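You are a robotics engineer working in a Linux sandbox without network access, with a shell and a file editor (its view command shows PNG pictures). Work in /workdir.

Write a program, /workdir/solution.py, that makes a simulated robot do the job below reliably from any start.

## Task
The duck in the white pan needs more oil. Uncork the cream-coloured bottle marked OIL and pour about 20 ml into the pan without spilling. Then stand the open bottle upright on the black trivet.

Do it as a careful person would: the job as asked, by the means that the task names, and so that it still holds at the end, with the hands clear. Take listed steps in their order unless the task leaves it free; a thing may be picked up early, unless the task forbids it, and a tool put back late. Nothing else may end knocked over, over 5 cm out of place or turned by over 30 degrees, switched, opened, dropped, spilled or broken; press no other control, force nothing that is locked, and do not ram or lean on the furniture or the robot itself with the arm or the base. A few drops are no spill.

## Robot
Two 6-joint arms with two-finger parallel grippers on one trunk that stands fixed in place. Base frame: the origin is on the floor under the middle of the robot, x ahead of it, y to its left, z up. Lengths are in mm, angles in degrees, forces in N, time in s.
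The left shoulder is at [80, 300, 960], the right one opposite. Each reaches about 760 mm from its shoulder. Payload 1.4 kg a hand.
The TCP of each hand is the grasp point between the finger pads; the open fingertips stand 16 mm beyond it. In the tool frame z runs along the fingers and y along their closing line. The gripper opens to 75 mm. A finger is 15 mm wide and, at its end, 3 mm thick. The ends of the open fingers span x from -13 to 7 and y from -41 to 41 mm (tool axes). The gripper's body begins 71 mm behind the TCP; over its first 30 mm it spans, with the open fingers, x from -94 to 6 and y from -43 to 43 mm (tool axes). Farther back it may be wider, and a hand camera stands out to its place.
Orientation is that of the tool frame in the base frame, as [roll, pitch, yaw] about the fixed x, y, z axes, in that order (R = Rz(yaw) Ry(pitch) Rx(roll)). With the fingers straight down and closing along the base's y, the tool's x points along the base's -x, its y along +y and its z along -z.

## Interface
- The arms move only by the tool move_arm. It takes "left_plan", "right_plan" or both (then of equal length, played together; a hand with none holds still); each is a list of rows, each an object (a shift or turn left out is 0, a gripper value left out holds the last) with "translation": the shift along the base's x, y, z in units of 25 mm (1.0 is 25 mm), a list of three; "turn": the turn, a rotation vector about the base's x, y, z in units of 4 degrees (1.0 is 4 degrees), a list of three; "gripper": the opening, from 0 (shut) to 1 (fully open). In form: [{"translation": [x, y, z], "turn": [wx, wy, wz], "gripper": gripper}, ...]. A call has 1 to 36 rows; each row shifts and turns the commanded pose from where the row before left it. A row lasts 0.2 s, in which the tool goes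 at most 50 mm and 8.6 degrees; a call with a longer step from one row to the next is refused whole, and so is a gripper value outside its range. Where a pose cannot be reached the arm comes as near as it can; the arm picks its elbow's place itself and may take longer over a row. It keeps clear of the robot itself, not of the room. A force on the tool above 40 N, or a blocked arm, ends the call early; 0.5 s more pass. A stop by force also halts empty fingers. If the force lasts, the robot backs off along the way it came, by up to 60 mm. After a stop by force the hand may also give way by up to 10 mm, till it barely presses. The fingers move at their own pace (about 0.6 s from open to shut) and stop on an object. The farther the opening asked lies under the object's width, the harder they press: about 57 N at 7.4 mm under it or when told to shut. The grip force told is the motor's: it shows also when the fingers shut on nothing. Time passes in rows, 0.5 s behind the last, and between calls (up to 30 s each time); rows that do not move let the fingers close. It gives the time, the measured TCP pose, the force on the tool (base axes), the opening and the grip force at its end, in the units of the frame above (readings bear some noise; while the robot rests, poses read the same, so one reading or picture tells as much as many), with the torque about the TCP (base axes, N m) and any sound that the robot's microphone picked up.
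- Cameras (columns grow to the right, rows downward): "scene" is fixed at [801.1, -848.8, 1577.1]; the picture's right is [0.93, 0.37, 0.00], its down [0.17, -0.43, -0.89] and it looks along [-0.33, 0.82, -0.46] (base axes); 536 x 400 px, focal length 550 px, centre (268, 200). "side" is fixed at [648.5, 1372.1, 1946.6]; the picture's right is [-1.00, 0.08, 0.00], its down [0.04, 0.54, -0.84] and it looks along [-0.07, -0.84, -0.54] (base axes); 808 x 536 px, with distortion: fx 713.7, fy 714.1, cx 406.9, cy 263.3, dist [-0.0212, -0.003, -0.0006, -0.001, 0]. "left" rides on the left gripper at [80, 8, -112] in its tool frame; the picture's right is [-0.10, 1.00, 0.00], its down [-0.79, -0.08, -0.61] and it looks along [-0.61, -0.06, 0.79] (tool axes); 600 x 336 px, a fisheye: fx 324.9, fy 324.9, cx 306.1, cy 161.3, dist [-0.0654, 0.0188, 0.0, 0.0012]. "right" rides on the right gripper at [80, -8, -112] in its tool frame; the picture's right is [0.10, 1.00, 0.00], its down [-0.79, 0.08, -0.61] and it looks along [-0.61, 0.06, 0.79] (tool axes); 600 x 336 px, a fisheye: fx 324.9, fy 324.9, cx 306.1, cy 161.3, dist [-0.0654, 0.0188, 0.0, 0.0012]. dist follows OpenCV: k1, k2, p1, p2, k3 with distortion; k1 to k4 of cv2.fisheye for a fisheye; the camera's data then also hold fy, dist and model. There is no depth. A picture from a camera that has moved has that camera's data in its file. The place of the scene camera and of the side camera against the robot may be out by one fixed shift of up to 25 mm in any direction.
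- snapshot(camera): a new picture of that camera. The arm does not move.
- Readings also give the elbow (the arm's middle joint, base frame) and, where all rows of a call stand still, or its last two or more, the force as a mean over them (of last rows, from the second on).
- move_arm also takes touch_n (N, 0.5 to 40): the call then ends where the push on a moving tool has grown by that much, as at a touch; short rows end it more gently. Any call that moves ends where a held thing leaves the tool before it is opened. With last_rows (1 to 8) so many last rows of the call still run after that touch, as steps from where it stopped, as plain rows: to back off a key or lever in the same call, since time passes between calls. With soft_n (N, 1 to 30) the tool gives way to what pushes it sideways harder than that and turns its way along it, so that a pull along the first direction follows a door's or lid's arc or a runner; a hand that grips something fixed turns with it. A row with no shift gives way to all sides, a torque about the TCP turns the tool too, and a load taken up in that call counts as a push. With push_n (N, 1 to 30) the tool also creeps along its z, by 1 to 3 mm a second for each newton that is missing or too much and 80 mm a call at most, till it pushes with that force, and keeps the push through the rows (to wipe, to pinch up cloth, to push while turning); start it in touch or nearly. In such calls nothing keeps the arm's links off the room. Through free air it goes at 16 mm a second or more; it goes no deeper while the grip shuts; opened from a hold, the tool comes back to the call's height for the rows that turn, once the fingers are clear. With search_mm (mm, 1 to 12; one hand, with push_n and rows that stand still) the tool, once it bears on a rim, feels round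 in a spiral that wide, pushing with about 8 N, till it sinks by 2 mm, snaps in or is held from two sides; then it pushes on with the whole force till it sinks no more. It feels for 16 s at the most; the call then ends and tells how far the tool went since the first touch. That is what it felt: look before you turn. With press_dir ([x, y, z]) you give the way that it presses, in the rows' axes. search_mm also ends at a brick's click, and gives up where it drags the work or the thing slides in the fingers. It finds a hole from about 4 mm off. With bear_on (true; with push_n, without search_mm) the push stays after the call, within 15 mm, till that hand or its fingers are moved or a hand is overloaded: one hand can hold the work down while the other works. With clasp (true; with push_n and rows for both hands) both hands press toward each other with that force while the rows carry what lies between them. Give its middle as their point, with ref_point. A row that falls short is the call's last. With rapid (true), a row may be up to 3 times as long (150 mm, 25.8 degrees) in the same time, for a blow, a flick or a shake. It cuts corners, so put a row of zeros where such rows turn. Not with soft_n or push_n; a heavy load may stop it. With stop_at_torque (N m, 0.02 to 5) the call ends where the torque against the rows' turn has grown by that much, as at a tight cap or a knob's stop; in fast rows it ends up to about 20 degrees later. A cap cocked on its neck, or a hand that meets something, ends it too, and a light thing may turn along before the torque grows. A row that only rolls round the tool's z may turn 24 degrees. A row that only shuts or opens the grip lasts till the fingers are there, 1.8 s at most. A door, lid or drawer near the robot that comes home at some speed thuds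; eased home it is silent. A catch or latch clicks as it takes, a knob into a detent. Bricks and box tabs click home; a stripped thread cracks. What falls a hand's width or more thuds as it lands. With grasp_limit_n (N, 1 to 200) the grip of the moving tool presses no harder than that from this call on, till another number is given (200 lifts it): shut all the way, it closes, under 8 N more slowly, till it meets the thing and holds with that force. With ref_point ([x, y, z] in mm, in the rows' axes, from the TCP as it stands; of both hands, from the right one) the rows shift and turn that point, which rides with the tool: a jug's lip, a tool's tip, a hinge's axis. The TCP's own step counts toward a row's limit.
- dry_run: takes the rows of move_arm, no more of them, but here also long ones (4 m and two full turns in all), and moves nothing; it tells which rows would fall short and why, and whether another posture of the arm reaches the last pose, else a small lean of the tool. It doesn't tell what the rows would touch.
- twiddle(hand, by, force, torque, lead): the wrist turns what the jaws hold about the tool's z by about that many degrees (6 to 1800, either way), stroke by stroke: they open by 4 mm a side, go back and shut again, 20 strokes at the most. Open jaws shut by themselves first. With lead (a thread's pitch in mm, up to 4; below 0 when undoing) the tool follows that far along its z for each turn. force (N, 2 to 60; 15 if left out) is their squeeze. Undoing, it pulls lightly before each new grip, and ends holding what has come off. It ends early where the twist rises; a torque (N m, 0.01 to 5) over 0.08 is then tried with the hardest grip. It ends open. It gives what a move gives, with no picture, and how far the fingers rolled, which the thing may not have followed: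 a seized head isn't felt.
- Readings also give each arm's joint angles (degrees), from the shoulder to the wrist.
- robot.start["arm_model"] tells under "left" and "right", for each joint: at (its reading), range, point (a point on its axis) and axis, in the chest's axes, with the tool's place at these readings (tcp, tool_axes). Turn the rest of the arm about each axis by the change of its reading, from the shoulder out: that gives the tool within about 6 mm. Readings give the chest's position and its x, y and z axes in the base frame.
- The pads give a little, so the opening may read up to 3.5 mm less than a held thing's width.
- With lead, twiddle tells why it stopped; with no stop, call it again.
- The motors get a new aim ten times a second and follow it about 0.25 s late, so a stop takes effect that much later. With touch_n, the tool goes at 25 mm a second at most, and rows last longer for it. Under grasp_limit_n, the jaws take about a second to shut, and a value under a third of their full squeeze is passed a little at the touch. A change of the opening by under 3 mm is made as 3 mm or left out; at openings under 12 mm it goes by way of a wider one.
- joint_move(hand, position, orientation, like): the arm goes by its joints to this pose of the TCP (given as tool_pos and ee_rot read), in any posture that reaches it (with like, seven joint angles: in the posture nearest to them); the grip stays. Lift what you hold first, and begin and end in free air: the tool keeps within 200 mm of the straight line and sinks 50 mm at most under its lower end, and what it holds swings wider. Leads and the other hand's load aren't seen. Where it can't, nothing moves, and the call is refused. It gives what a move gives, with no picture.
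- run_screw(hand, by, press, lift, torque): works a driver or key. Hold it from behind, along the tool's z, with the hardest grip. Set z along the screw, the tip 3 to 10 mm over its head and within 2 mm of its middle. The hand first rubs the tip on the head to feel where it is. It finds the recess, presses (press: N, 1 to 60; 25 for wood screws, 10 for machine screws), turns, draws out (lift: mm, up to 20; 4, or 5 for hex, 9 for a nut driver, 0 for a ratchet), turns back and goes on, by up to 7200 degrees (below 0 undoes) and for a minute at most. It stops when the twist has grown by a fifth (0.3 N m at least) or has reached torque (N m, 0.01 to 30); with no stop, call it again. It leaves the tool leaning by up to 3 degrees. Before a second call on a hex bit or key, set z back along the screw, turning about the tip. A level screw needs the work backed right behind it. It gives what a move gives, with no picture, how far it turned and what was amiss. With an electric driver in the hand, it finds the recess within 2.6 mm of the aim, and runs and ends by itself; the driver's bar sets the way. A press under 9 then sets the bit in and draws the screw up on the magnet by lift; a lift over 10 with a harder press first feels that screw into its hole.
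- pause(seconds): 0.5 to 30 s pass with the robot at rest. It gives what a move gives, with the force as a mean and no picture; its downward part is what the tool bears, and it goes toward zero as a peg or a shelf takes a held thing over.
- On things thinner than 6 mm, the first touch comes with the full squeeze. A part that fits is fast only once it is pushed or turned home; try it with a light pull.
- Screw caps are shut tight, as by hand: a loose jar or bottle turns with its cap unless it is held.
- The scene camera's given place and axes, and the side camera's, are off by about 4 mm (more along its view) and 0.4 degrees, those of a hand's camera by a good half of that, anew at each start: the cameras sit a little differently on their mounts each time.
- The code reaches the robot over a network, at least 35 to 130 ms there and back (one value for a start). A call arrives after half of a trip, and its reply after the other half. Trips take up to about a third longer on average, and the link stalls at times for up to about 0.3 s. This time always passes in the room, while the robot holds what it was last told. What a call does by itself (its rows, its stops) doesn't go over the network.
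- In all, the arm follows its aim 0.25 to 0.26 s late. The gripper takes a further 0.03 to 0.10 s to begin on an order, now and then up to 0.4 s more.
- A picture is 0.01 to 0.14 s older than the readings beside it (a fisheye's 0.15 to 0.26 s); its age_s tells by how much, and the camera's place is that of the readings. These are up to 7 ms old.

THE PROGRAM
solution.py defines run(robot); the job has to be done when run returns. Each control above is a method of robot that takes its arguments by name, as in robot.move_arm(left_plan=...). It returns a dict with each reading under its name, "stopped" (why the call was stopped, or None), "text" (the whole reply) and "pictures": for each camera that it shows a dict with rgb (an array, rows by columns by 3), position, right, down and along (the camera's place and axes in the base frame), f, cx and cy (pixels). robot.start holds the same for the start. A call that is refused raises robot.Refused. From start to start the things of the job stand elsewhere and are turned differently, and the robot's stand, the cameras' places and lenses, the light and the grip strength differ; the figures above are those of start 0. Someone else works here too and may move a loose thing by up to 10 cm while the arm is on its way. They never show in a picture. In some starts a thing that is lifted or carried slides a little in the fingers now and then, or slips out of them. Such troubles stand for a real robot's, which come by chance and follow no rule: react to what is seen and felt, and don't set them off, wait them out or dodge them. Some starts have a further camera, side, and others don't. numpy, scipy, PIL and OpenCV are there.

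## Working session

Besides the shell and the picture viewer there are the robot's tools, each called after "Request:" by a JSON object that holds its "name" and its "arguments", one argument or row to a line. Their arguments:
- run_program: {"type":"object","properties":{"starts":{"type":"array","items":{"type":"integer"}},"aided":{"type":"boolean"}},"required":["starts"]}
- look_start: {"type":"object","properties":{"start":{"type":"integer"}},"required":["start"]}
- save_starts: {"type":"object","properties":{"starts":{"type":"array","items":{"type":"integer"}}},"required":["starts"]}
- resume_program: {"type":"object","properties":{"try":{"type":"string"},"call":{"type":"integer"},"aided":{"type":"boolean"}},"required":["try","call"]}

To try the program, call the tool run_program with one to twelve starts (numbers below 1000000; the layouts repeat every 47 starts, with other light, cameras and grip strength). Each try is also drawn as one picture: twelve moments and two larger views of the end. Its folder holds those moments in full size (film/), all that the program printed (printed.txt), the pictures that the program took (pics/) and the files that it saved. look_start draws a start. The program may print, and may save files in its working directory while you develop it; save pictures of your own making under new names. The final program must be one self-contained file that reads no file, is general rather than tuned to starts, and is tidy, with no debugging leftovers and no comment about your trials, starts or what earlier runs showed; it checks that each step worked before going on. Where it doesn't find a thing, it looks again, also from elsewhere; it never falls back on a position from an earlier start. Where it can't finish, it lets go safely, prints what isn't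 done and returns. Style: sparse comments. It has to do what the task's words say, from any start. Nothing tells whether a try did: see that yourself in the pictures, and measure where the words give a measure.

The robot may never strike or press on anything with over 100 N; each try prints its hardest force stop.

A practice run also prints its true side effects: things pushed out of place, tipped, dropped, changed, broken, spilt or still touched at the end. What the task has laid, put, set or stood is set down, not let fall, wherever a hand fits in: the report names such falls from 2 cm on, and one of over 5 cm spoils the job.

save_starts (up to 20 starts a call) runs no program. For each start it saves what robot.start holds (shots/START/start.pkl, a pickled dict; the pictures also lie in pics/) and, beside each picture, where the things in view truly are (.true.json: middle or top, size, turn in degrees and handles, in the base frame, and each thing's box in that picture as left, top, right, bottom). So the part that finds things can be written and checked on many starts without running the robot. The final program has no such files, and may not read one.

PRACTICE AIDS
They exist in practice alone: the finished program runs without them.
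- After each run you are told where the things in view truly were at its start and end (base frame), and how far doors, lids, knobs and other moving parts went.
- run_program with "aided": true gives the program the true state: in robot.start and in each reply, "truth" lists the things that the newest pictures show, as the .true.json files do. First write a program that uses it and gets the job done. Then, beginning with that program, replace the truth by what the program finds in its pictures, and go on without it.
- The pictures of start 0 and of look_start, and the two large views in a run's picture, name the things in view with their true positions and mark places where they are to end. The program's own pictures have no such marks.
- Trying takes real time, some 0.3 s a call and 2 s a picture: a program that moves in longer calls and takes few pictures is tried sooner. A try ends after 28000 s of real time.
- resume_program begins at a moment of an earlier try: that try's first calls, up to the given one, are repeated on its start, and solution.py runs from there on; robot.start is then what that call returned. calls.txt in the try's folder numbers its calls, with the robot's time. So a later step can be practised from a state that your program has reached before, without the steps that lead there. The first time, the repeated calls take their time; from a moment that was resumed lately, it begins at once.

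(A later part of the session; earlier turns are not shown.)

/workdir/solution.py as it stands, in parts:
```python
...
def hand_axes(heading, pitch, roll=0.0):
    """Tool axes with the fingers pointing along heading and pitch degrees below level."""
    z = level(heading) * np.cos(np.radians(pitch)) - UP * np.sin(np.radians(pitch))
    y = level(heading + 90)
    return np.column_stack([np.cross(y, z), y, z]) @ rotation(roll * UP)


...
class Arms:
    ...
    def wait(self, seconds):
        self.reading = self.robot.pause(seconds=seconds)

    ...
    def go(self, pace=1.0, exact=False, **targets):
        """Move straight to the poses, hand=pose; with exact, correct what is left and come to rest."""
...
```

```bash
cd /workdir && ls runs | tail -20; cat dev/sum.sh; cat dev/pour.sh; f=$(ls -d runs/036*10* | head -1); echo $f; ls $f; grep -n "" $f/log.txt | sed -n '/> pour/,$p' | cut -c1-210 | head -150
```

```text
032_start0
032_start11
032_start6
032_start7
033_start1
033_start13
033_start14
033_start15
033_start3
033_start8
034_start15
034_start7
035_start15
035_start16
035_start17
035_start18
036_start10
036_start15
036_start18
036_start21
#!/bin/bash
for d in /workdir/runs/$1; do
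python - $d <<'PY'
import sys,re,os
L=open(sys.argv[1]+'/log.txt').read().split('\n')
out=[]
pull=[re.search(r'left \d+/(\d+)',l).group(1) for l in L if re.search(r'left 1\d/[1-9]\d',l)]
held=[re.search(r'\((\S+) <\[(.*?)\] z\[(.*?)\]',l).groups() for l in L if 'see measure_held' in l]
low=[ '%s:%s'%(m.group(1),m.group(2)) for l in L for m in [re.search(r'see (measure_\w+) \d+ \w+ \((0\.[0-4]\d)',l)] if m]
print(os.path.basename(sys.argv[1]),'grasps',sum('> grasp' in l for l in L),'pinches',sum('> pinch' in l for l in L),'pull',pull[-1:] ,'held',[' '.join('%.0f'%float(x) for x in h[1].split()) for h in held],'low',low)
for l in L:
    if '!' in l and l.count('heard: pop')==0: print('     ',l[:220])
PY
done
#!/bin/bash
for d in /workdir/runs/$1; do echo $(basename $d) gap $(grep "right .* gap" $d/log.txt | grep -v "gap 7" | tail -1 | sed 's/.*gap \([0-9.]*\).*/\1/') n $(grep -c flicker $d/log.txt) $(grep flicker $d/log.txt | tail -${2:-5} | sed 's/^ *\([0-9.]*\) .*flicker \([0-9]*\).* tilt \([0-9.]*\) \(\[[0-9, ]*\]\)\( true \[.*\] \([0-9]*\) read\)\?.*/\2@\3\4\6/' | tr -d ' '); done
runs/036_start10
calls.txt
data.pkl
film
film.png
log.txt
pics
printed.txt
solution.py
246: 152.0 > pour
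247: 152.0 > find_trivet
248: 154.4      left 8/1 [ 266.6  205.3 1113.8] head -25 pitch 57.4 gap 74.8 F [0.1, 1.0, -3.0] q [ 24. -22.  93.  76.  90.  -0.]
249: 154.4   see find_trivet 30 left (0.985 [426.6  69.1 926.9]) true [430.0, 80.0, 909.0] -90.0 0
250: 154.4 < find_trivet None
251: 154.4 > secure 11
252: 154.4 > held_well 11
253: 154.4 > check_hold
254: 154.4   see measure_held 31 right (0.428 <[86.7 -0.5 29.6] z[-55.5   0.3] h178>) true [436.0, -184.0, 1044.0] 40.0 3
255: 154.4 < check_hold None
256: 154.4 < held_well True
257: 154.4 < secure None
258: 154.4 > tip_over_pan 11
259: 154.4 > find_pan
260: 154.4   see find_pan 32 scene (0.900 [776.7 -59.4 963. ]) true [770.0, -60.0, 934.0] -90.0 0
261: 154.4   see find_pan 33 side (0.925 [778.4 -62.6 963. ]) true [770.0, -60.0, 934.0] -90.0 0
262: 154.4 < find_pan None
263: 158.3      right 12/1 [ 729.1 -163.1 1121.4] head 12 pitch 13.4 gap 42.6 F [-14.7, -3.6, -8.6] q [12. 51. 31. 22. 90. -6.]
264: 158.3 > held_well 11
265: 158.3 > check_hold
266: 158.3   see measure_held 34 right (0.373 <[84.7 -0.1 28.5] z[-55.6   0.3] h-180>) true [736.0, -169.0, 1038.0] 14.0 7
267: 158.3 < check_hold None
268: 158.3 < held_well True
269: 158.3 > find_pan
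270: 158.3   see find_pan 35 scene (0.566 [776.2 -60.5 963. ]) true [770.0, -60.0, 934.0] -90.0 0
271: 158.3   see find_pan 36 side (0.871 [779.2 -63.5 963. ]) true [770.0, -60.0, 934.0] -90.0 0
272: 158.3 < find_pan None
273: 160.3      right 4/1 [ 732.7 -162.1 1095. ] head 11 pitch 15.8 gap 42.6 F [-11.3, -2.1, -7.0] q [12. 52. 33. 20. 91. -3.]
274: 161.5      right 3/1 [ 738.3 -162.7 1103.9] head 11 pitch 13.7 gap 42.6 F [10.4, 1.6, 1.8] q [12. 53. 30. 20. 91. -3.]
275: 162.5      right 2/1 [ 736.6 -163.1 1091.4] head 11 pitch 15.2 gap 42.6 F [17.5, 4.7, 2.7] q [12. 52. 34. 19. 90. -3.]
276: 163.9      right 4/1 [ 734.1 -164.6 1114.7] head 11 pitch 12.9 gap 42.6 F [-7.7, -1.6, -5.1] q [12. 51. 32. 19. 90. -3.]
277: 168.7      right 21/1 [ 753.8 -160.2 1067. ] head 18 pitch 17.4 gap 42.6 F [-9.5, -2.8, -3.5] q [ 14.  52.  46.  10.  86. -77.]
278: 170.3      right 5/1 [ 757.6 -156.9 1053.5] head 12 pitch 14.2 gap 42.6 F [3.0, 0.4, 1.0] q [ 16.  53.  51.   0.  94. -78.]
279: 170.3 > held_well 11
280: 170.3 > check_hold
281: 170.3   see measure_held 37 right (0.504 <[86.1 -1.7 28.6] z[-55.8   0.5] h-180>) true [781.0, -170.0, 1018.0] 33.0 74
282: 170.3 < check_hold None
283: 170.3 < held_well True
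284: 170.3 > dose
285: 170.3   flicker 38 t  tilt 77.2 [2, 1, 1, 2] true [781.0, -170.0, 1017.0] 74 read [ 770.3 -166.6 1049.5]
286: 172.6      right 2/0 [ 757.9 -156.6 1050. ] head 12 pitch 14.3 gap 42.6 F [1.9, 0.6, -1.1] q [ 16.  53.  52.  -0.  94. -79.]
287: 172.6   flicker 43 t  tilt 77.7 [1, 2, 1, 1] true [781.0, -170.0, 1014.0] 75 read [ 770.7 -166.3 1046.1]
288: 174.4      right 2/0 [ 758.  -156.5 1050.3] head 12 pitch 14.3 gap 42.6 F [1.2, 0.9, -1.5] q [ 16.  53.  52.  -0.  94. -80.]
289: 174.4   flicker 48 t  tilt 78.2 [2, 1, 2, 1] true [781.0, -170.0, 1014.0] 75 read [ 770.8 -166.2 1046.5]
290: 176.4      right 2/0 [ 757.9 -156.1 1050.3] head 12 pitch 14.3 gap 42.6 F [-2.0, -0.8, -1.7] q [ 16.  53.  52.  -0.  94. -80.]
291: 176.4   flicker 53 t  tilt 78.6 [1, 1, 2, 1] true [781.0, -170.0, 1015.0] 76 read [ 770.7 -165.8 1046.6]
292: 178.3      right 2/0 [ 757.9 -156.2 1050.7] head 12 pitch 14.3 gap 42.6 F [-3.0, -1.5, -2.9] q [ 16.  53.  52.  -0.  94. -80.]
293: 178.3   flicker 58 t  tilt 79.1 [1, 2, 1, 2] true [782.0, -170.0, 1015.0] 76 read [ 770.7 -165.9 1047.1]
294: 180.2      right 2/0 [ 758.1 -156.1 1051.1] head 12 pitch 14.3 gap 42.6 F [-1.5, -0.4, -1.3] q [ 16.  53.  52.  -0.  94. -81.]
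295: 180.2   flicker 63 t  tilt 79.6 [2, 2, 1, 1] true [782.0, -169.0, 1015.0] 77 read [ 771.  -165.8 1047.7]
296: 182.2      right 2/0 [ 758.4 -156.3 1051.4] head 12 pitch 14.3 gap 42.6 F [0.5, 0.6, -1.6] q [ 16.  53.  52.  -0.  94. -82.]
297: 182.2   flicker 68 t  tilt 80.1 [2, 2, 2, 1] true [782.0, -169.0, 1016.0] 77 read [ 771.3 -166.  1048.1]
298: 184.1      right 2/0 [ 758.5 -156.3 1051.6] head 12 pitch 14.3 gap 42.6 F [0.7, -0.7, -1.6] q [ 16.  53.  52.  -0.  94. -82.]
299: 184.1   flicker 73 t  tilt 80.7 [2, 1, 2, 2] true [782.0, -169.0, 1016.0] 78 read [ 771.4 -166.  1048.4]
300: 186.2      right 2/0 [ 758.7 -157.1 1050.5] head 12 pitch 14.3 gap 42.6 F [2.6, 0.9, -2.0] q [ 16.  53.  52.  -0.  94. -83.]
301: 186.2   flicker 78 t  tilt 81.2 [13, 1, 2, 2] true [782.0, -169.0, 1015.0] 78 read [ 771.7 -166.8 1047.4]
302: 188.1      right 2/0 [ 758.7 -156.7 1050.6] head 12 pitch 14.3 gap 42.6 F [8.8, 3.3, -0.2] q [ 16.  53.  52.  -0.  94. -83.]
303: 188.1   flicker 83 t  tilt 81.7 [3, 2, 2, 2] true [783.0, -169.0, 1015.0] 79 read [ 771.7 -166.4 1047.6]
304: 190.1      right 2/0 [ 758.5 -156.  1043.9] head 12 pitch 14.7 gap 42.6 F [3.4, 1.8, -1.2] q [ 16.  53.  53.  -1.  94. -84.]
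305: 190.1   flicker 88 t  tilt 81.9 [2, 2, 1, 1] true [782.0, -169.0, 1008.0] 79 read [ 771.5 -165.7 1040.9]
306: 192.1      right 2/0 [ 758.9 -155.8 1044.3] head 13 pitch 14.7 gap 42.6 F [3.1, 2.1, -1.8] q [ 16.  53.  53.  -1.  93. -84.]
307: 192.1   flicker 93 t  tilt 82.3 [2, 2, 1, 1] true [782.0, -168.0, 1008.0] 79 read [ 772.  -165.4 1041.4]
308: 194.1      right 2/0 [ 758.5 -155.1 1044. ] head 13 pitch 14.8 gap 42.6 F [-6.0, -1.2, -3.6] q [ 16.  53.  53.  -1.  93. -84.]
309: 194.1   flicker 98 t  tilt 82.8 [1, 1, 2, 1] true [783.0, -168.0, 1009.0] 79 read [ 771.6 -164.7 1041.2]
310: 196.2      right 2/0 [ 758.6 -155.5 1044.5] head 13 pitch 14.8 gap 42.6 F [-2.0, -1.4, -3.4] q [ 16.  53.  53.  -1.  93. -85.]
311: 196.2   flicker 103 t  tilt 83.3 [2, 1, 2, 2] true [783.0, -168.0, 1009.0] 80 read [ 771.7 -165.1 1041.8]
312: 198.1      right 2/0 [ 758.6 -155.  1045.1] head 13 pitch 14.8 gap 42.6 F [-2.6, -0.5, -3.6] q [ 16.  53.  53.  -1.  93. -85.]
313: 198.1   flicker 108 t  tilt 83.6 [2, 2, 2, 2] true [783.0, -168.0, 1010.0] 80 read [ 771.8 -164.6 1042.5]
314: 200.1      right 2/0 [ 759.4 -155.5 1046.6] head 13 pitch 14.5 gap 42.6 F [4.2, 1.3, -1.5] q [ 16.  53.  53.  -2.  93. -86.]
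315: 200.1   flicker 113 t  tilt 84.3 [1, 2, 1, 2] true [784.0, -168.0, 1012.0] 81 read [ 772.6 -165.1 1044.1]
316: 202.0      right 2/0 [ 759.1 -155.5 1042.9] head 13 pitch 14.8 gap 42.6 F [5.9, 1.2, -1.2] q [ 16.  53.  54.  -2.  93. -86.]
317: 202.0   flicker 118 t  tilt 84.5 [3, 1, 2, 1] true [783.0, -168.0, 1007.0] 81 read [ 772.3 -165.  1040.4]
318: 204.0      right 2/0 [ 759.1 -155.1 1043.3] head 13 pitch 14.8 gap 42.6 F [3.1, 1.8, -2.3] q [ 16.  53.  54.  -2.  93. -87.]
319: 204.0   flicker 123 t  tilt 85.1 [2, 2, 2, 1] true [783.0, -168.0, 1008.0] 82 read [ 772.3 -164.6 1041. ]
320: 206.4    ! stopped in row 2 (right hand): the arm was blocked; the commanded pose is now the measured one ['stopped in row 2 (right hand): the arm was blocked; the commanded pose is now the measured one']
321: 206.4      right 2/0 [ 757.1 -155.2 1031.4] head 13 pitch 17.0 gap 42.6 F [-1.0, -1.1, -0.4] q [ 16.  53.  54.  -0.  93. -87.]
322: 209.8      right 14/1 [ 724.5 -164.7 1092.2] head 12 pitch 17.4 gap 42.6 F [-15.9, -3.2, -8.4] q [12. 50. 37. 21. 89. -7.]
323: 209.8 > secure 11
324: 209.8 > held_well 11
325: 209.8 > check_hold
326: 209.8   see measure_held 128 right (0.409 <[85.5 -0.6 30. ] z[-55.5   0.5] h180>) true [734.0, -168.0, 1048.0] 16.0 8
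327: 209.8 < check_hold None
328: 209.8 < held_well True
329: 209.8 < secure None
330: 209.8 > tip_over_pan 11
331: 209.8 > find_pan
332: 209.8   see find_pan 129 scene (0.573 [775.8 -62.2 963. ]) true [770.0, -60.0, 934.0] -90.0 0
333: 209.8   see find_pan 130 side (0.863 [778.4 -63.4 963. ]) true [770.0, -60.0, 934.0] -90.0 0
334: 209.8 < find_pan None
335: 211.5      right 3/1 [ 729.5 -163.9 1126.2] head 12 pitch 13.1 gap 42.6 F [-14.8, -2.9, -8.0] q [12. 52. 28. 23. 90. -3.]
336: 211.5 > held_well 11
337: 211.5 > check_hold
338: 211.5   see measure_held 131 right (0.380 <[90.6 -0.5 33.5] z[-55.    0.3] h-178>) true [734.0, -166.0, 1052.0] 14.0 4
339: 211.5 < check_hold None
340: 211.5 < held_well True
341: 211.5 > find_pan
342: 211.5   see find_pan 132 scene (0.574 [776.1 -61.1 963. ]) true [770.0, -60.0, 934.0] -90.0 0
343: 211.5   see find_pan 133 side (0.864 [778.4 -63.3 963. ]) true [770.0, -60.0, 934.0] -90.0 0
344: 211.5 < find_pan None
345: 213.5      right 4/1 [ 735.3 -160.7 1088.9] head 11 pitch 16.2 gap 42.6 F [14.1, 2.1, 1.4] q [12. 54. 31. 21. 91. -3.]
346: 214.9      right 4/1 [ 732.2 -159.3 1107.9] head 12 pitch 14.5 gap 42.6 F [-3.3, -0.6, -4.8] q [12. 53. 30. 22. 90. -3.]
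347: 219.7      right 21/1 [ 751.8 -151.9 1061.8] head 18 pitch 17.6 gap 42.6 F [3.1, 1.7, 0.1] q [ 15.  52.  47.   9.  87. -77.]
348: 221.3      right 5/1 [ 755.6 -150.7 1058.1] head 12 pitch 14.0 gap 42.6 F [3.3, -0.1, -0.2] q [ 16.  52.  50.   1.  94. -78.]
349: 221.3 > held_well 11
350: 221.3 > check_hold
351: 221.3   see measure_held 134 right (0.634 <[88.  -2.  37.1] z[-54.3   0.4] h-178>) true [781.0, -166.0, 1021.0] 34.0 75
352: 221.3 < check_hold None
353: 221.3 < held_well True
354: 221.3 > dose
355: 221.3   flicker 135 t  tilt 76.3 [2, 2, 2, 2] true [781.0, -166.0, 1021.0] 75 read [ 771.  -163.6 1053.5]
356: 223.5      right 2/0 [ 755.9 -150.8 1056.5] head 12 pitch 14.1 gap 42.6 F [4.3, 0.0, -0.3] q [ 16.  52.  51.   1.  94. -79.]
357: 223.5   flicker 140 t  tilt 76.8 [2, 2, 3, 2] true [781.0, -166.0, 1019.0] 75 read [ 771.4 -163.7 1052.1]
358: 225.4      right 2/0 [ 755.9 -150.8 1056.3] head 12 pitch 14.1 gap 42.6 F [3.8, 0.6, -0.2] q [ 16.  52.  51.   1.  94. -79.]
359: 225.4   flicker 145 t  tilt 76.8 [1, 2, 2, 2] true [781.0, -166.0, 1019.0] 75 read [ 771.4 -163.7 1051.9]
360: 227.3      right 2/0 [ 755.9 -150.7 1056. ] head 13 pitch 14.2 gap 42.6 F [0.8, -0.5, -0.3] q [ 16.  52.  51.   1.  94. -80.]
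361: 227.3   flicker 150 t  tilt 77.2 [2, 2, 1, 1] true [782.0, -166.0, 1019.0] 75 read [ 771.4 -163.6 1051.7]
362: 229.3      right 2/0 [ 756.  -150.7 1056.2] head 12 pitch 14.2 gap 42.6 F [1.9, 0.1, -1.1] q [ 16.  52.  51.   1.  94. -80.]
363: 229.3   flicker 155 t  tilt 77.7 [2, 2, 1, 2] true [782.0, -166.0, 1019.0] 76 read [ 771.5 -163.6 1052. ]
364: 231.2      right 2/0 [ 756.4 -150.6 1056.1] head 12 pitch 14.1 gap 42.6 F [1.3, -0.5, -1.1] q [ 16.  53.  51.   0.  94. -81.]
365: 231.2   flicker 160 t  tilt 78.4 [2, 2, 2, 2] true [782.0, -166.0, 1019.0] 77 read [ 772.  -163.5 1052.1]
366: 233.2      right 2/0 [ 756.4 -150.5 1056.3] head 12 pitch 14.1 gap 42.6 F [1.5, -0.1, -1.4] q [ 16.  53.  51.   0.  94. -81.]
367: 233.2   flicker 165 t  tilt 78.9 [1, 1, 2, 2] true [782.0, -166.0, 1020.0] 77 read [ 772.  -163.4 1052.5]
368: 235.2      right 2/0 [ 756.6 -150.4 1056.8] head 13 pitch 14.1 gap 42.6 F [3.8, 0.5, 0.4] q [ 16.  53.  51.   0.  94. -82.]
369: 235.2   flicker 170 t  tilt 79.4 [2, 2, 2, 2] true [783.0, -166.0, 1020.0] 78 read [ 772.3 -163.3 1053.1]
370: 237.1      right 2/0 [ 756.4 -150.2 1053. ] head 13 pitch 14.4 gap 42.6 F [3.0, 1.1, -2.2] q [ 16.  53.  52.   0.  94. -82.]
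371: 237.1   flicker 175 t  tilt 79.9 [2, 2, 2, 2] true [783.0, -166.0, 1017.0] 78 read [ 772.1 -163.1 1049.4]
372: 239.1      right 2/0 [ 756.4 -150.2 1053.1] head 13 pitch 14.4 gap 42.6 F [0.1, 0.1, -1.9] q [ 16.  53.  52.   0.  94. -83.]
373: 239.1   flicker 180 t  tilt 80.1 [1, 2, 1, 1] true [783.0, -165.0, 1017.0] 78 read [ 772.1 -163.1 1049.6]
374: 241.0      right 2/0 [ 756.6 -150.3 1049.7] head 13 pitch 14.6 gap 42.6 F [5.6, 0.6, 0.3] q [ 16.  53.  52.  -0.  94. -83.]
375: 241.0   flicker 185 t  tilt 80.5 [1, 2, 2, 2] true [783.0, -165.0, 1013.0] 78 read [ 772.4 -163.1 1046.3]
376: 243.0      right 2/0 [ 756.8 -150.  1050. ] head 13 pitch 14.5 gap 42.6 F [5.9, 1.1, -0.2] q [ 16.  53.  52.  -1.  94. -84.]
377: 243.0   flicker 190 t  tilt 81.1 [2, 2, 2, 2] true [783.0, -165.0, 1013.0] 79 read [ 772.7 -162.8 1046.7]
378: 244.9      right 2/0 [ 756.9 -150.6 1050.1] head 13 pitch 14.5 gap 42.6 F [2.4, 0.6, -1.8] q [ 16.  53.  52.  -1.  94. -84.]
379: 244.9   flicker 195 t  tilt 81.4 [1, 1, 1, 1] true [783.0, -164.0, 1013.0] 79 read [ 772.8 -163.4 1046.9]
380: 247.3    ! stopped in row 2 (right hand): the arm was blocked; the commanded pose is now the measured one ['stopped in row 2 (right hand): the arm was blocked; the commanded pose is now the measured one']
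381: 247.3      right 2/0 [ 754.3 -149.7 1035.3] head 13 pitch 17.2 gap 42.6 F [-0.5, -0.9, -0.5] q [ 16.  53.  53.   2.  93. -84.]
382: 250.5      right 13/1 [ 722.  -157.6 1094.6] head 13 pitch 17.5 gap 42.6 F [-0.1, 0.8, -1.4] q [13. 50. 36. 22. 90. -8.]
383: 250.5 > secure 19
384: 250.5 > held_well 19
385: 250.5 > check_hold
386: 250.5   see measure_held 200 right (0.515 <[87.8 -0.4 38.1] z[-54.1   0.3] h-177>) true [732.0, -161.0, 1047.0] 16.0 9
387: 250.5 < check_hold None
388: 250.5 < held_well True
389: 250.5 < secure None
390: 250.5 > tip_over_pan 19
391: 250.5 > find_pan
392: 250.5   see find_pan 201 scene (0.598 [776.6 -61.1 963. ]) true [770.0, -60.0, 934.0] -90.0 0
393: 250.5   see find_pan 202 side (0.868 [778.8 -64.2 963. ]) true [770.0, -60.0, 934.0] -90.0 0
394: 250.5 < find_pan None
395: 252.6      right 3/1 [ 729.6 -162.2 1132.6] head 11 pitch 12.3 gap 42.6 F [-11.2, -1.2, -5.9] q [12. 52. 27. 23. 91. -3.]
```

```bash
cd /workdir && head -30 runs/036_start10/calls.txt | cut -c1-250; grep -l "was blocked" runs/*/log.txt | wc -l; grep -B3 -A1 "was blocked" runs/03*/log.txt runs/02[5-9]*/log.txt | cut -c1-230 | head -80
```

```text
1 1.2 s move_arm
2 1.3 s snapshot
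3 1.4 s snapshot
4 5.1 s move_arm
5 5.2 s snapshot
6 7.8 s move_arm
7 7.9 s snapshot
8 9.9 s move_arm
9 10.9 s move_arm
10 11.9 s move_arm
11 12.0 s snapshot
12 13.9 s move_arm
13 14.0 s snapshot
14 16.2 s move_arm
15 17.4 s move_arm
16 18.4 s move_arm
17 19.4 s move_arm
18 21.0 s move_arm
19 22.2 s move_arm
20 22.3 s snapshot
21 24.0 s move_arm
22 25.2 s move_arm
23 25.3 s snapshot
24 27.3 s move_arm
25 27.4 s snapshot
26 28.4 s move_arm
27 30.4 s move_arm
28 31.8 s move_arm
29 33.4 s move_arm
30 34.8 s move_arm
8
runs/036_start10/log.txt- 202.0   flicker 118 t  tilt 84.5 [3, 1, 2, 1] true [783.0, -168.0, 1007.0] 81 read [ 772.3 -165.  1040.4]
runs/036_start10/log.txt- 204.0      right 2/0 [ 759.1 -155.1 1043.3] head 13 pitch 14.8 gap 42.6 F [3.1, 1.8, -2.3] q [ 16.  53.  54.  -2.  93. -87.]
runs/036_start10/log.txt- 204.0   flicker 123 t  tilt 85.1 [2, 2, 2, 1] true [783.0, -168.0, 1008.0] 82 read [ 772.3 -164.6 1041. ]
runs/036_start10/log.txt: 206.4    ! stopped in row 2 (right hand): the arm was blocked; the commanded pose is now the measured one ['stopped in row 2 (right hand): the arm was blocked; the commanded pose is now the measured one']
runs/036_start10/log.txt- 206.4      right 2/0 [ 757.1 -155.2 1031.4] head 13 pitch 17.0 gap 42.6 F [-1.0, -1.1, -0.4] q [ 16.  53.  54.  -0.  93. -87.]
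--
runs/036_start10/log.txt- 243.0   flicker 190 t  tilt 81.1 [2, 2, 2, 2] true [783.0, -165.0, 1013.0] 79 read [ 772.7 -162.8 1046.7]
runs/036_start10/log.txt- 244.9      right 2/0 [ 756.9 -150.6 1050.1] head 13 pitch 14.5 gap 42.6 F [2.4, 0.6, -1.8] q [ 16.  53.  52.  -1.  94. -84.]
runs/036_start10/log.txt- 244.9   flicker 195 t  tilt 81.4 [1, 1, 1, 1] true [783.0, -164.0, 1013.0] 79 read [ 772.8 -163.4 1046.9]
runs/036_start10/log.txt: 247.3    ! stopped in row 2 (right hand): the arm was blocked; the commanded pose is now the measured one ['stopped in row 2 (right hand): the arm was blocked; the commanded pose is now the measured one']
runs/036_start10/log.txt- 247.3      right 2/0 [ 754.3 -149.7 1035.3] head 13 pitch 17.2 gap 42.6 F [-0.5, -0.9, -0.5] q [ 16.  53.  53.   2.  93. -84.]
--
runs/029_start4/log.txt-  46.7      left [-0.4  1.5  3. ] [-0.   0.   0.2] [1.5, -1.6, 0.2] [0.19, 0.09, 0.02] 24.8
runs/029_start4/log.txt-  46.7      right [-0.5 -3.3  0.6] [-0.8 -0.  -0.1] [-5.6, 0.9, -3.5] [0.08, 0.03, 0.02] 48.4
runs/029_start4/log.txt-  46.7       [([430.0, -121.0, 1093.0], -172.0, 29), ([400.0, -98.0, 1162.0], -172.0, 29)]
runs/029_start4/log.txt:  48.8    ! stopped in row 7 (left hand): the arm was blocked; the commanded pose is now the measured one ['stopped in row 7 (left hand): the arm was blocked; the commanded pose is now the measured one']
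runs/029_start4/log.txt-  48.8 30.0
```

```bash
cd /workdir && sed -n '396,$p' runs/036_start10/log.txt | grep -v flicker | grep -v "right 2/0" | cut -c1-200 | head -90
```

```text
 252.6 > held_well 19
 252.6 > check_hold
 252.6   see measure_held 203 right (0.594 <[91.7 -0.5 36.9] z[-54.5   0.4] h-178>) true [735.0, -165.0, 1045.0] 13.0 4
 252.6 < check_hold None
 252.6 < held_well True
 252.6 > find_pan
 252.6   see find_pan 204 scene (0.581 [776.2 -60.4 963. ]) true [770.0, -60.0, 934.0] -90.0 0
 252.6   see find_pan 205 side (0.859 [778.8 -63.  963. ]) true [770.0, -60.0, 934.0] -90.0 0
 252.6 < find_pan None
 254.6      right 4/1 [ 732.1 -160.3 1084.1] head 12 pitch 17.5 gap 42.6 F [16.6, 4.0, 1.5] q [12. 53. 32. 22. 90. -3.]
 256.0      right 4/1 [ 730.8 -159.  1114.4] head 12 pitch 13.9 gap 42.6 F [-1.7, -0.4, -3.1] q [12. 52. 30. 21. 90. -3.]
 257.0      right 2/1 [ 732.9 -158.  1109. ] head 12 pitch 13.8 gap 42.6 F [9.6, 2.2, 1.4] q [12. 52. 32. 20. 90. -3.]
 261.8      right 21/1 [ 752.2 -151.1 1065.2] head 18 pitch 17.5 gap 42.6 F [1.1, 0.5, -0.8] q [ 15.  52.  46.   9.  87. -77.]
 263.4      right 5/1 [ 755.8 -149.7 1053.8] head 13 pitch 14.4 gap 42.6 F [3.6, 1.1, 0.4] q [ 16.  53.  51.   1.  94. -79.]
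 264.4      right 2/1 [ 755.3 -150.1 1051.6] head 12 pitch 14.3 gap 42.6 F [-8.6, -2.7, -4.7] q [ 17.  53.  51.   0.  94. -78.]
 265.4      right 2/1 [ 755.1 -149.6 1052. ] head 12 pitch 14.2 gap 42.6 F [-2.7, -0.7, -3.9] q [ 17.  53.  51.   0.  95. -78.]
 266.3      right 2/1 [ 755.  -149.5 1052. ] head 12 pitch 14.2 gap 42.6 F [-1.4, -0.8, -3.6] q [ 17.  53.  51.   0.  94. -78.]
 266.3 > held_well 19
 266.3 > check_hold
 266.3   see measure_held 206 right (0.411 <[85.7 -2.  50.9] z[-51.5   0.7] h-179>) true [785.0, -166.0, 1012.0] 43.0 72
 266.3 < check_hold None
 266.3 < held_well False
 269.0    ! None ['right hand out of reach, approached as far as the arm can: row 9 (row 9: the arm is stretched; short by 2.0 mm and 3.0 degrees)']
 269.0      right 12/1 [ 728.  -152.4 1131.5] head 8 pitch 13.1 gap 42.6 F [-15.7, -4.0, -8.4] q [ 16.  56.  20.  27.  98. -26.]
 269.0 < tip_over_pan None
 269.0 > secure 19
 269.0 > held_well 19
 269.0 > check_hold
 269.0   see measure_held 207 right (0.423 <[82.1 -3.3 51.6] z[-51.1   0.7] h-178>) true [735.0, -164.0, 1031.0] 22.0 27
 269.0 < check_hold None
 269.0 < held_well False
 269.0 > stand_on_counter
 270.0    ! stopped in row 1 (right hand): the force on the tool passed its limit at 40 N (the readings are from after the stop); the commanded pose is now the measured one ['stopped in row 1 (right h
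 270.0      right 9/1 [ 727.9 -150.3 1097.5] head 8 pitch 17.4 gap 42.6 F [1.1, 0.5, -1.6] q [ 16.  55.  26.  26.  98. -26.]
 270.0 > let_go
 270.0 > check_hold
 270.0   see measure_held 208 right (0.452 <[88.5  0.3 51.2] z[-51.7   0.6] h-178>) true [735.0, -162.0, 1030.0] 23.0 26
 270.0 < check_hold None
 270.0 > stand_on_counter
 273.2      right 9/1 [ 499.3 -129.1 1101.5] head 21 pitch 29.6 gap 42.6 F [6.0, 1.6, 2.4] q [22.  3. 93. 24. 91. -3.]
 274.8      right 5/1 [ 512.1 -119.  1053.2] head 21 pitch 21.1 gap 42.6 F [5.5, 1.7, 0.2] q [ 22.   2. 111.  -2.  91.  -2.]
 276.0      right 3/1 [ 507.2 -121.7 1044. ] head 21 pitch 22.6 gap 42.6 F [4.6, 1.5, -1.2] q [ 22.   2. 113.  -2.  91.  -2.]
 277.0      right 2/1 [ 504.5 -123.1 1040.2] head 21 pitch 23.9 gap 42.6 F [1.0, 0.2, -6.6] q [ 22.   2. 112.  -0.  91.  -2.]
 278.0      right 2/1 [ 507.2 -122.1 1047.6] head 21 pitch 22.9 gap 42.6 F [1.8, 0.0, -3.6] q [ 22.   2. 112.  -0.  91.  -2.]
 278.0 > lower_bottle
 278.0 > lower right 130
 278.8      right 1/1 [ 508.4 -121.7 1049.5] head 21 pitch 22.4 gap 42.6 F [3.0, 0.1, -1.8] q [ 22.   2. 112.  -1.  91.  -2.]
 279.6      right 1/1 [ 506.7 -122.3 1041.7] head 21 pitch 22.6 gap 42.6 F [1.9, 0.9, -0.1] q [ 22.   2. 113.  -2.  91.  -2.]
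 280.4      right 1/1 [ 506.6 -122.3 1040.1] head 21 pitch 22.4 gap 42.6 F [1.8, 0.8, 0.2] q [ 22.   2. 114.  -3.  91.  -2.]
 281.3      right 1/1 [ 505.2 -121.4 1035.8] head 22 pitch 22.6 gap 42.6 F [2.3, 0.4, 0.8] q [ 22.   2. 115.  -4.  91.  -2.]
 282.1      right 1/1 [ 506.3 -122.6 1032.8] head 21 pitch 22.6 gap 42.6 F [-1.8, -0.5, -1.7] q [ 22.   2. 115.  -5.  91.  -2.]
 282.9      right 1/1 [ 507.4 -122.9 1026.7] head 21 pitch 22.8 gap 42.6 F [0.1, -0.4, -0.7] q [ 22.   3. 116.  -6.  91.  -2.]
 283.7      right 1/1 [ 508.3 -121.8 1024.4] head 21 pitch 22.1 gap 42.6 F [-0.7, -0.5, 0.4] q [ 22.   3. 116.  -7.  91.  -2.]
 284.5      right 1/1 [ 508.5 -121.4 1024. ] head 21 pitch 22.0 gap 42.6 F [-1.0, -1.1, 2.1] q [ 22.   3. 117.  -8.  91.  -2.]
 285.3      right 1/1 [ 508.8 -121.6 1023.8] head 21 pitch 21.6 gap 42.6 F [-0.6, -1.1, 3.5] q [ 22.   3. 117.  -8.  91.  -2.]
 285.3 < lower None
 285.3 < lower_bottle None
 285.3 > release_bottle
 286.1      right 1/1 [ 509.1 -122.3 1023.3] head 21 pitch 21.5 gap 42.6 F [-0.2, 0.7, 4.9] q [ 22.   3. 117.  -9.  91.  -2.]
 286.1 > grip right 75
 287.3 < grip 74.500
 287.3 < release_bottle (<[ 524.6 -120.4  922.3] z[-4.8  1.3] h22> 21.051)
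 287.3 < stand_on_counter (<[ 524.6 -120.4  922.3] z[-4.8  1.3] h22> 21.051)
 287.3 > withdraw <[ 524.6 -120.4  922.3] z[-4.8  1.3] h22> 21.051
 288.5      right 3/1 [ 489.3 -129.5 1024.9] head 20 pitch 17.2 gap 74.5 F [3.8, 0.9, 1.3] q [ 23.  -2. 126. -16.  92.  -2.]
 290.0      right 4/1 [ 452.9 -141.6 1068.3] head 20 pitch 27.0 gap 74.5 F [-3.9, -0.4, -4.0] q [ 24.  -9. 114.  12.  93.  -2.]
 291.4      right 4/1 [ 422.3 -147.8 1124.8] head 20 pitch 34.7 gap 74.5 F [-3.2, -2.3, -4.3] q [25. -9. 95. 39. 94. -1.]
 291.4 < withdraw None
 291.4 < let_go None
```

```bash
cd /workdir && awk '$2>153 && $2<173' runs/036_start10/calls.txt | tr '\n' ';'; echo; awk '$2>200 && $2<208' runs/036_start10/calls.txt | tr '\n' ';'; cp solution.py dev/solution_036.py; grep -n "read \[" runs/036_start1[58]/log.txt runs/036_start21/log.txt | awk 'NR%8==0' | cut -c1-200; grep -A8 "> tip_over_pan" runs/036_start1[58]/log.txt runs/036_start21/log.txt runs/034_start7/log.txt| grep "right" | cut -c1-220
```

```text
121 154.4 s move_arm;122 154.5 s snapshot;123 154.9 s snapshot;124 155.2 s snapshot;125 155.3 s snapshot;126 158.3 s move_arm;127 158.4 s snapshot;128 158.8 s snapshot;129 158.9 s snapshot;130 160.3 s move_arm;131 161.5 s move_arm;132 162.5 s move_arm;133 163.9 s move_arm;134 168.7 s move_arm;135 170.3 s move_arm;136 170.4 s snapshot;137 170.7 s snapshot;138 170.9 s snapshot;139 171.0 s snapshot;140 171.2 s snapshot;141 171.3 s snapshot;142 172.6 s move_arm;143 172.7 s snapshot;144 172.8 s snapshot;145 172.9 s snapshot;
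226 200.1 s move_arm;227 200.2 s snapshot;228 200.3 s snapshot;229 200.4 s snapshot;230 200.6 s snapshot;231 200.7 s snapshot;232 202.0 s move_arm;233 202.1 s snapshot;234 202.3 s snapshot;235 202.4 s snapshot;236 202.6 s snapshot;237 202.7 s snapshot;238 204.0 s move_arm;239 204.1 s snapshot;240 204.2 s snapshot;241 204.4 s snapshot;242 204.5 s snapshot;243 204.7 s snapshot;244 206.4 s move_arm;runs/036_start15/log.txt:175: 116.6   flicker 55 t  tilt 77.5 [2, 2, 3, 2] true [798.0, -285.0, 1018.0] 77 read [ 786.7 -281.6 1040.2]
runs/036_start15/log.txt:191: 134.6   flicker 95 t  tilt 81.2 [3, 2, 3, 2] true [797.0, -284.0, 1019.0] 81 read [ 786.  -281.6 1040.3]
runs/036_start15/log.txt:207: 152.6   flicker 135 t  tilt 84.9 [3, 2, 2, 2] true [798.0, -283.0, 1021.0] 85 read [ 786.8 -282.6 1042. ]
runs/036_start15/log.txt:224: 171.9   flicker 175 t  tilt 90.2 [24, 20, 20, 17] true [799.0, -281.0, 1021.0] 90 read [ 787.9 -280.7 1043.2]
runs/036_start18/log.txt:190: 132.9   flicker 56 t  tilt 77.0 [1, 2, 1, 1] true [743.0, -161.0, 1022.0] 76 read [ 742.2 -162.3 1030.3]
runs/036_start18/log.txt:206: 150.0   flicker 96 t  tilt 80.8 [1, 1, 0, 2] true [743.0, -160.0, 1021.0] 79 read [ 742.6 -161.3 1030.1]
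runs/036_start18/log.txt:222: 166.9   flicker 136 t  tilt 84.3 [0, 0, 1, 1] true [743.0, -159.0, 1019.0] 83 read [ 743.1 -161.5 1027.7]
runs/036_start18/log.txt:238: 184.1   flicker 176 t  tilt 90.9 [20, 30, 16, 23] true [745.0, -157.0, 1021.0] 89 read [ 744.3 -160.7 1030.2]
runs/036_start21/log.txt:171: 107.2   flicker 53 t  tilt 77.3 [2, 1, 2, 1] true [749.0, -222.0, 1021.0] 75 read [ 751.5 -223.8 1029. ]
runs/036_start21/log.txt:187: 120.2   flicker 93 t  tilt 81.3 [1, 1, 1, 1] true [749.0, -221.0, 1018.0] 79 read [ 751.5 -223.5 1026.2]
runs/036_start21/log.txt:203: 133.1   flicker 133 t  tilt 84.9 [1, 1, 1, 1] true [750.0, -220.0, 1018.0] 82 read [ 752.2 -222.2 1026.3]
runs/036_start21/log.txt:219: 146.2   flicker 173 t  tilt 88.4 [1, 2, 1, 1] true [750.0, -219.0, 1016.0] 86 read [ 752.1 -222.  1024.9]
runs/036_start15/log.txt-  86.9      right 13/1 [ 750.5 -280.1 1102.2] head 1 pitch 13.6 gap 48.5 F [-15.1, -0.1, -9.3] q [ 2. 52. 34. 18. 91. -4.]
runs/036_start15/log.txt-  86.9   see measure_held 16 right (0.508 <[91.1  0.4 27. ] z[-55.9  -0. ] h-90>) true [759.0, -284.0, 1037.0] 95.0 9
runs/036_start18/log.txt- 102.3      right 12/1 [ 732.1 -157.5 1096.9] head 12 pitch 14.6 gap 48.4 F [-15.0, -4.3, -8.0] q [12. 50. 37. 17. 91. -3.]
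runs/036_start18/log.txt- 102.3   see measure_held 17 right (0.560 <[81.7 -0.5 24.6] z[-56.    0.5] h-90>) true [740.0, -157.0, 1079.0] -80.0 4
runs/036_start21/log.txt-  81.6      right 12/1 [ 744.4 -217.2 1091.6] head 7 pitch 14.3 gap 42.6 F [-9.3, -1.9, -5.1] q [ 7. 50. 38. 16. 90. -4.]
runs/036_start21/log.txt-  81.6   see measure_held 14 right (0.592 <[81.9 -0.1 24.1] z[-55.8  -0. ] h177>) true [749.0, -216.0, 1080.0] 7.0 2
```

```bash
cd /workdir && cat > dev/exp1.py <<'EOF'

def run(robot):
    np.set_printoptions(precision=1,suppress=True,linewidth=200)
    def show(x,tag):
        T=[t for t in x.get('truth') or [] if t['name']=='oil bottle' and 'centre' in t]
        print(tag,x.get('t'),x.get('right_tool_pos'),x.get('right_ee_rot'),x.get('right_contact_force'),x.get('right_finger_gap'),T and (T[0]['centre'],T[0]['tilt']),x.get('stopped'))
    class A(Arms):
        def __init__(s,robot):
            s.robot,s.reading=robot,robot.pause(seconds=0.5)
    arms=A(robot); show(arms.reading,'start')
    def obs(n):
        for i in range(n): show(robot.snapshot(camera='right'),'  snap')
    for tgt in ([729,-163,1121],[729,-163,1100],[690,-170,1121],[729,-163,1121]):
        arms.go(0.8,right=(np.array(tgt,float),hand_axes(12,14))); show(arms.reading,'go'); obs(12)
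        arms.wait(0.5)
EOF
cat parts/[123]*.py dev/exp1.py > solution.py
```

```text
(no output)
```

Request:
{"name": "resume_program", "arguments": {
  "try": "036_start10",
  "call": 125,
  "aided": true
}}

```text
start 10: the program ran to its end; ended at 172 s after 57 calls; force stops 0; side effects: oil is still touched; picture: runs/037_start10/film.png
truly, at the start (base frame, mm): oil bottle middle [514.0, -119.0, 976.0], turned 45.0 degrees; shallow casserole pan middle [770.0, -60.0, 934.0], turned -90.0 degrees; trivet top [430.0, 80.0, 918.0], turned -90.0 degrees; trivet middle [430.0, 80.0, 909.0], turned -90.0 degrees; hob power key middle [624.0, 60.0, 905.0], slid to -0.0 (shut 0.0, open 2.0); cork stopper middle [514.0, -119.0, 1055.0], turned 45.0 degrees; top drawer unit drawer middle [640.0, 400.0, 777.0], slid to 0.0 (shut 0.0, open 635.0); slotted turner middle [758.0, 267.0, 916.0], turned -2.0 degrees; steel mixing bowl middle [715.0, 450.0, 950.0], turned -90.0 degrees; minus key middle [624.0, 15.0, 905.0], slid to -0.0 (shut 0.0, open 2.0)
truly, at the end (base frame, mm): oil bottle middle [735.0, -166.0, 1088.0], turned 13.0 degrees; shallow casserole pan middle [770.0, -60.0, 934.0], turned -90.0 degrees; trivet top [430.0, 80.0, 918.0], turned -90.0 degrees; duck piece middle [704.0, -158.0, 924.0], turned -90.0 degrees; duck piece middle [720.0, -168.0, 921.0], turned -90.0 degrees; duck piece middle [760.0, -149.0, 925.0], turned -90.0 degrees; duck piece middle [728.0, -144.0, 922.0], turned -90.0 degrees; duck piece middle [774.0, -174.0, 924.0], turned -90.0 degrees; duck piece middle [704.0, -120.0, 920.0], turned -90.0 degrees; duck piece middle [680.0, -140.0, 921.0], turned -90.0 degrees; duck piece middle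 [761.0, -120.0, 918.0], turned -90.0 degrees; duck piece middle [792.0, -150.0, 919.0], turned -90.0 degrees; duck piece middle [690.0, -104.0, 923.0], turned -90.0 degrees; duck piece middle [803.0, -165.0, 924.0], turned -90.0 degrees; duck piece middle [788.0, -105.0, 924.0], turned -90.0 degrees; duck piece middle [765.0, -92.0, 922.0], turned -90.0 degrees
truly, parts that move: hob power key slides from 0 (shut) to 2 (open) mm: -0 at the start, -0 to -0 on the way, -0 at the end; top drawer unit drawer slides from 0 (shut) to 635 (open) mm: 0 at the start, 0 to 0 on the way, 0 at the end; minus key slides from 0 (shut) to 2 (open) mm: -0 at the start, -0 to -0 on the way, -0 at the end; right zone key slides from 0 (shut) to 2 (open) mm: -0 at the start, -0 to -0 on the way, -0 at the end; middle zone key slides from 0 (shut) to 2 (open) mm: -0 at the start, -0 to -0 on the way, -0 at the end; left zone key slides from 0 (shut) to 2 (open) mm: -0 at the start, -0 to -0 on the way, -0 at the end; plus key slides from 0 (shut) to 2 (open) mm: -0 at the start, -0 to -0 on the way, -0 at the end
4.0, -163.0, 1077.0], 2) None
  snap None None None None None ([744.0, -163.0, 1071.0], 2) None
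  snap None None None None None ([743.0, -163.0, 1067.0], 1) None
  snap None None None None None ([743.0, -163.0, 1063.0], 1) None
  snap None None None None None ([743.0, -163.0, 1060.0], 1) None
  snap None None None None None ([743.0, -163.0, 1056.0], 1) None
  snap None None None None None ([742.0, -163.0, 1052.0], 1) None
  snap None None None None None ([742.0, -163.0, 1047.0], 2) None
  snap None None None None None ([742.0, -163.0, 1045.0], 2) None
  snap None None None None None ([742.0, -163.0, 1045.0], 2) None
  snap None None None None None ([742.0, -163.0, 1045.0], 2) None
go 166.5 [689.4, -171.8, 1136.0] [-179.7, 77.6, -167.9] [12.8, 3.2, 3.1] 42.6 ([706.0, -171.0, 1102.0], 3) None
  snap None None None None None ([706.0, -171.0, 1099.0], 2) None
  snap None None None None None ([705.0, -171.0, 1098.0], 2) None
  snap None None None None None ([705.0, -172.0, 1094.0], 2) None
  snap None None None None None ([705.0, -172.0, 1092.0], 1) None
  snap None None None None None ([705.0, -172.0, 1092.0], 1) None
  snap None None None None None ([705.0, -172.0, 1092.0], 1) None
  snap None None None None None ([705.0, -172.0, 1092.0], 1) None
  snap None None None None None ([705.0, -172.0, 1092.0], 1) None
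  snap None None None None None ([705.0, -172.0, 1092.0], 1) None
  snap None None None None None ([705.0, -172.0, 1092.0], 1) None
  snap None None None None None ([705.0, -172.0, 1092.0], 1) None
  snap None None None None None ([705.0, -172.0, 1092.0], 1) None
go 170.1 [725.6, -163.3, 1142.0] [179.4, 79.1, -168.7] [-13.1, -2.2, -6.5] 42.6 ([736.0, -165.0, 1058.0], 2) None
  snap None None None None None ([736.0, -166.0, 1053.0], 3) None
  snap None None None None None ([735.0, -166.0, 1050.0], 3) None
  snap None None None None None ([734.0, -166.0, 1049.0], 3) None
  snap None None None None None ([733.0, -166.0, 1051.0], 3) None
  snap None None None None None ([733.0, -166.0, 1055.0], 3) None
  snap None None None None None ([734.0, -166.0, 1060.0], 2) None
  snap None None None None None ([735.0, -166.0, 1063.0], 2) None
  snap None None None None None ([735.0, -166.0, 1063.0], 2) None
  snap None None None None None ([735.0, -166.0, 1064.0], 1) None
  snap None None None None None ([735.0, -166.0, 1068.0], 1) None
  snap None None None None None ([735.0, -166.0, 1073.0], 0) None
  snap None None None None None ([735.0, -166.0, 1078.0], 0) None
```

```bash
cd /workdir && cat runs/037_start10/printed.txt | sed 's/None None None None None//' | cut -c1-160; cat runs/037_start10/calls.txt | tail -58 | tr '\n' ';'
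```

```text
start 156.4 [424.9, -186.6, 1080.0] [-178.4, 73.9, -139.2] [2.2, 0.0, -1.1] 42.6 ([436.0, -184.0, 1044.0], 3) None
go 159.4 [730.4, -161.2, 1121.7] [-169.5, 76.2, -157.5] [-11.8, -3.3, -7.4] 42.6 ([736.0, -167.0, 1040.0], 5) None
  snap  ([735.0, -167.0, 1037.0], 5) None
  snap  ([735.0, -167.0, 1036.0], 6) None
  snap  ([734.0, -167.0, 1036.0], 6) None
  snap  ([735.0, -167.0, 1035.0], 6) None
  snap  ([735.0, -167.0, 1032.0], 6) None
  snap  ([734.0, -167.0, 1027.0], 6) None
  snap  ([735.0, -167.0, 1023.0], 7) None
  snap  ([735.0, -166.0, 1020.0], 7) None
  snap  ([735.0, -165.0, 1017.0], 7) None
  snap  ([735.0, -164.0, 1015.0], 7) None
  snap  ([734.0, -164.0, 1013.0], 8) None
  snap  ([734.0, -163.0, 1013.0], 8) None
go 162.8 [730.6, -162.5, 1092.5] [-178.4, 74.5, -166.9] [7.5, 1.7, -0.4] 42.6 ([743.0, -163.0, 1082.0], 3) None
  snap  ([743.0, -163.0, 1082.0], 3) None
  snap  ([744.0, -163.0, 1077.0], 2) None
  snap  ([744.0, -163.0, 1071.0], 2) None
  snap  ([743.0, -163.0, 1067.0], 1) None
  snap  ([743.0, -163.0, 1063.0], 1) None
  snap  ([743.0, -163.0, 1060.0], 1) None
  snap  ([743.0, -163.0, 1056.0], 1) None
  snap  ([742.0, -163.0, 1052.0], 1) None
  snap  ([742.0, -163.0, 1047.0], 2) None
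  snap  ([742.0, -163.0, 1045.0], 2) None
  snap  ([742.0, -163.0, 1045.0], 2) None
  snap  ([742.0, -163.0, 1045.0], 2) None
go 166.5 [689.4, -171.8, 1136.0] [-179.7, 77.6, -167.9] [12.8, 3.2, 3.1] 42.6 ([706.0, -171.0, 1102.0], 3) None
  snap  ([706.0, -171.0, 1099.0], 2) None
  snap  ([705.0, -171.0, 1098.0], 2) None
  snap  ([705.0, -172.0, 1094.0], 2) None
  snap  ([705.0, -172.0, 1092.0], 1) None
  snap  ([705.0, -172.0, 1092.0], 1) None
  snap  ([705.0, -172.0, 1092.0], 1) None
  snap  ([705.0, -172.0, 1092.0], 1) None
  snap  ([705.0, -172.0, 1092.0], 1) None
  snap  ([705.0, -172.0, 1092.0], 1) None
  snap  ([705.0, -172.0, 1092.0], 1) None
  snap  ([705.0, -172.0, 1092.0], 1) None
  snap  ([705.0, -172.0, 1092.0], 1) None
go 170.1 [725.6, -163.3, 1142.0] [179.4, 79.1, -168.7] [-13.1, -2.2, -6.5] 42.6 ([736.0, -165.0, 1058.0], 2) None
  snap  ([736.0, -166.0, 1053.0], 3) None
  snap  ([735.0, -166.0, 1050.0], 3) None
  snap  ([734.0, -166.0, 1049.0], 3) None
  snap  ([733.0, -166.0, 1051.0], 3) None
  snap  ([733.0, -166.0, 1055.0], 3) None
  snap  ([734.0, -166.0, 1060.0], 2) None
  snap  ([735.0, -166.0, 1063.0], 2) None
  snap  ([735.0, -166.0, 1063.0], 2) None
  snap  ([735.0, -166.0, 1064.0], 1) None
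  snap  ([735.0, -166.0, 1068.0], 1) None
  snap  ([735.0, -166.0, 1073.0], 0) None
  snap  ([735.0, -166.0, 1078.0], 0) None
125 155.3 s snapshot;126 156.4 s pause;127 159.4 s move_arm;128 159.5 s snapshot;129 159.6 s snapshot;130 159.7 s snapshot;131 159.8 s snapshot;132 159.9 s snapshot;133 160.0 s snapshot;134 160.1 s snapshot;135 160.2 s snapshot;136 160.3 s snapshot;137 160.4 s snapshot;138 160.4 s snapshot;139 160.6 s snapshot;140 161.6 s pause;141 162.8 s move_arm;142 162.9 s snapshot;143 163.1 s snapshot;144 163.2 s snapshot;145 163.2 s snapshot;146 163.3 s snapshot;147 163.4 s snapshot;148 163.5 s snapshot;149 163.6 s snapshot;150 163.7 s snapshot;151 163.8 s snapshot;152 163.9 s snapshot;153 164.0 s snapshot;154 165.1 s pause;155 166.5 s move_arm;156 166.6 s snapshot;157 166.7 s snapshot;158 166.8 s snapshot;159 166.9 s snapshot;160 166.9 s snapshot;161 167.0 s snapshot;162 167.1 s snapshot;163 167.2 s snapshot;164 167.3 s snapshot;165 167.4 s snapshot;166 167.5 s snapshot;167 167.6 s snapshot;168 168.7 s pause;169 170.1 s move_arm;170 170.2 s snapshot;171 170.3 s snapshot;172 170.3 s snapshot;173 170.4 s snapshot;174 170.5 s snapshot;175 170.6 s snapshot;176 170.7 s snapshot;177 170.8 s snapshot;178 170.9 s snapshot;179 171.0 s snapshot;180 171.1 s snapshot;181 171.2 s snapshot;182 172.3 s pause;
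```

```bash
cd /workdir && cat > dev/exp1.py <<'EOF'

def run(robot):
    np.set_printoptions(precision=1,suppress=True,linewidth=200)
    def show(x,tag):
        T=[t for t in x.get('truth') or [] if t['name']=='oil bottle' and 'centre' in t]
        if 't' in x: print(tag,x.get('t'),x.get('right_tool_pos'),x.get('right_ee_rot'),x.get('right_contact_force'),x.get('right_wrist_torque'),x.get('right_joint angles'),x.get('stopped'),end=' ')
        else: print('   TRUE',T and (T[0]['centre'],T[0]['tilt']), x['pictures']['right']['position'], x['pictures']['right'].get('age_s'))
    class A(Arms):
        def __init__(s,robot):
            s.robot,s.reading=robot,robot.pause(seconds=0.5)
    arms=A(robot); show(arms.reading,'start'); show(robot.snapshot(camera='right'),'  snap')
    def obs(n):
        for i in range(n):
            show(robot.snapshot(camera='right'),'  snap'); arms.wait(0.5); show(arms.reading,'wait')
        show(robot.snapshot(camera='right'),'  snap')
    for tgt in ([729,-163,1121],[729,-163,1100],[690,-170,1121],[729,-163,1121]):
        arms.go(0.8,right=(np.array(tgt,float),hand_axes(12,14))); show(arms.reading,'go'); obs(6)
EOF
cat parts/[123]*.py dev/exp1.py > solution.py
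```

```text
(no output)
```

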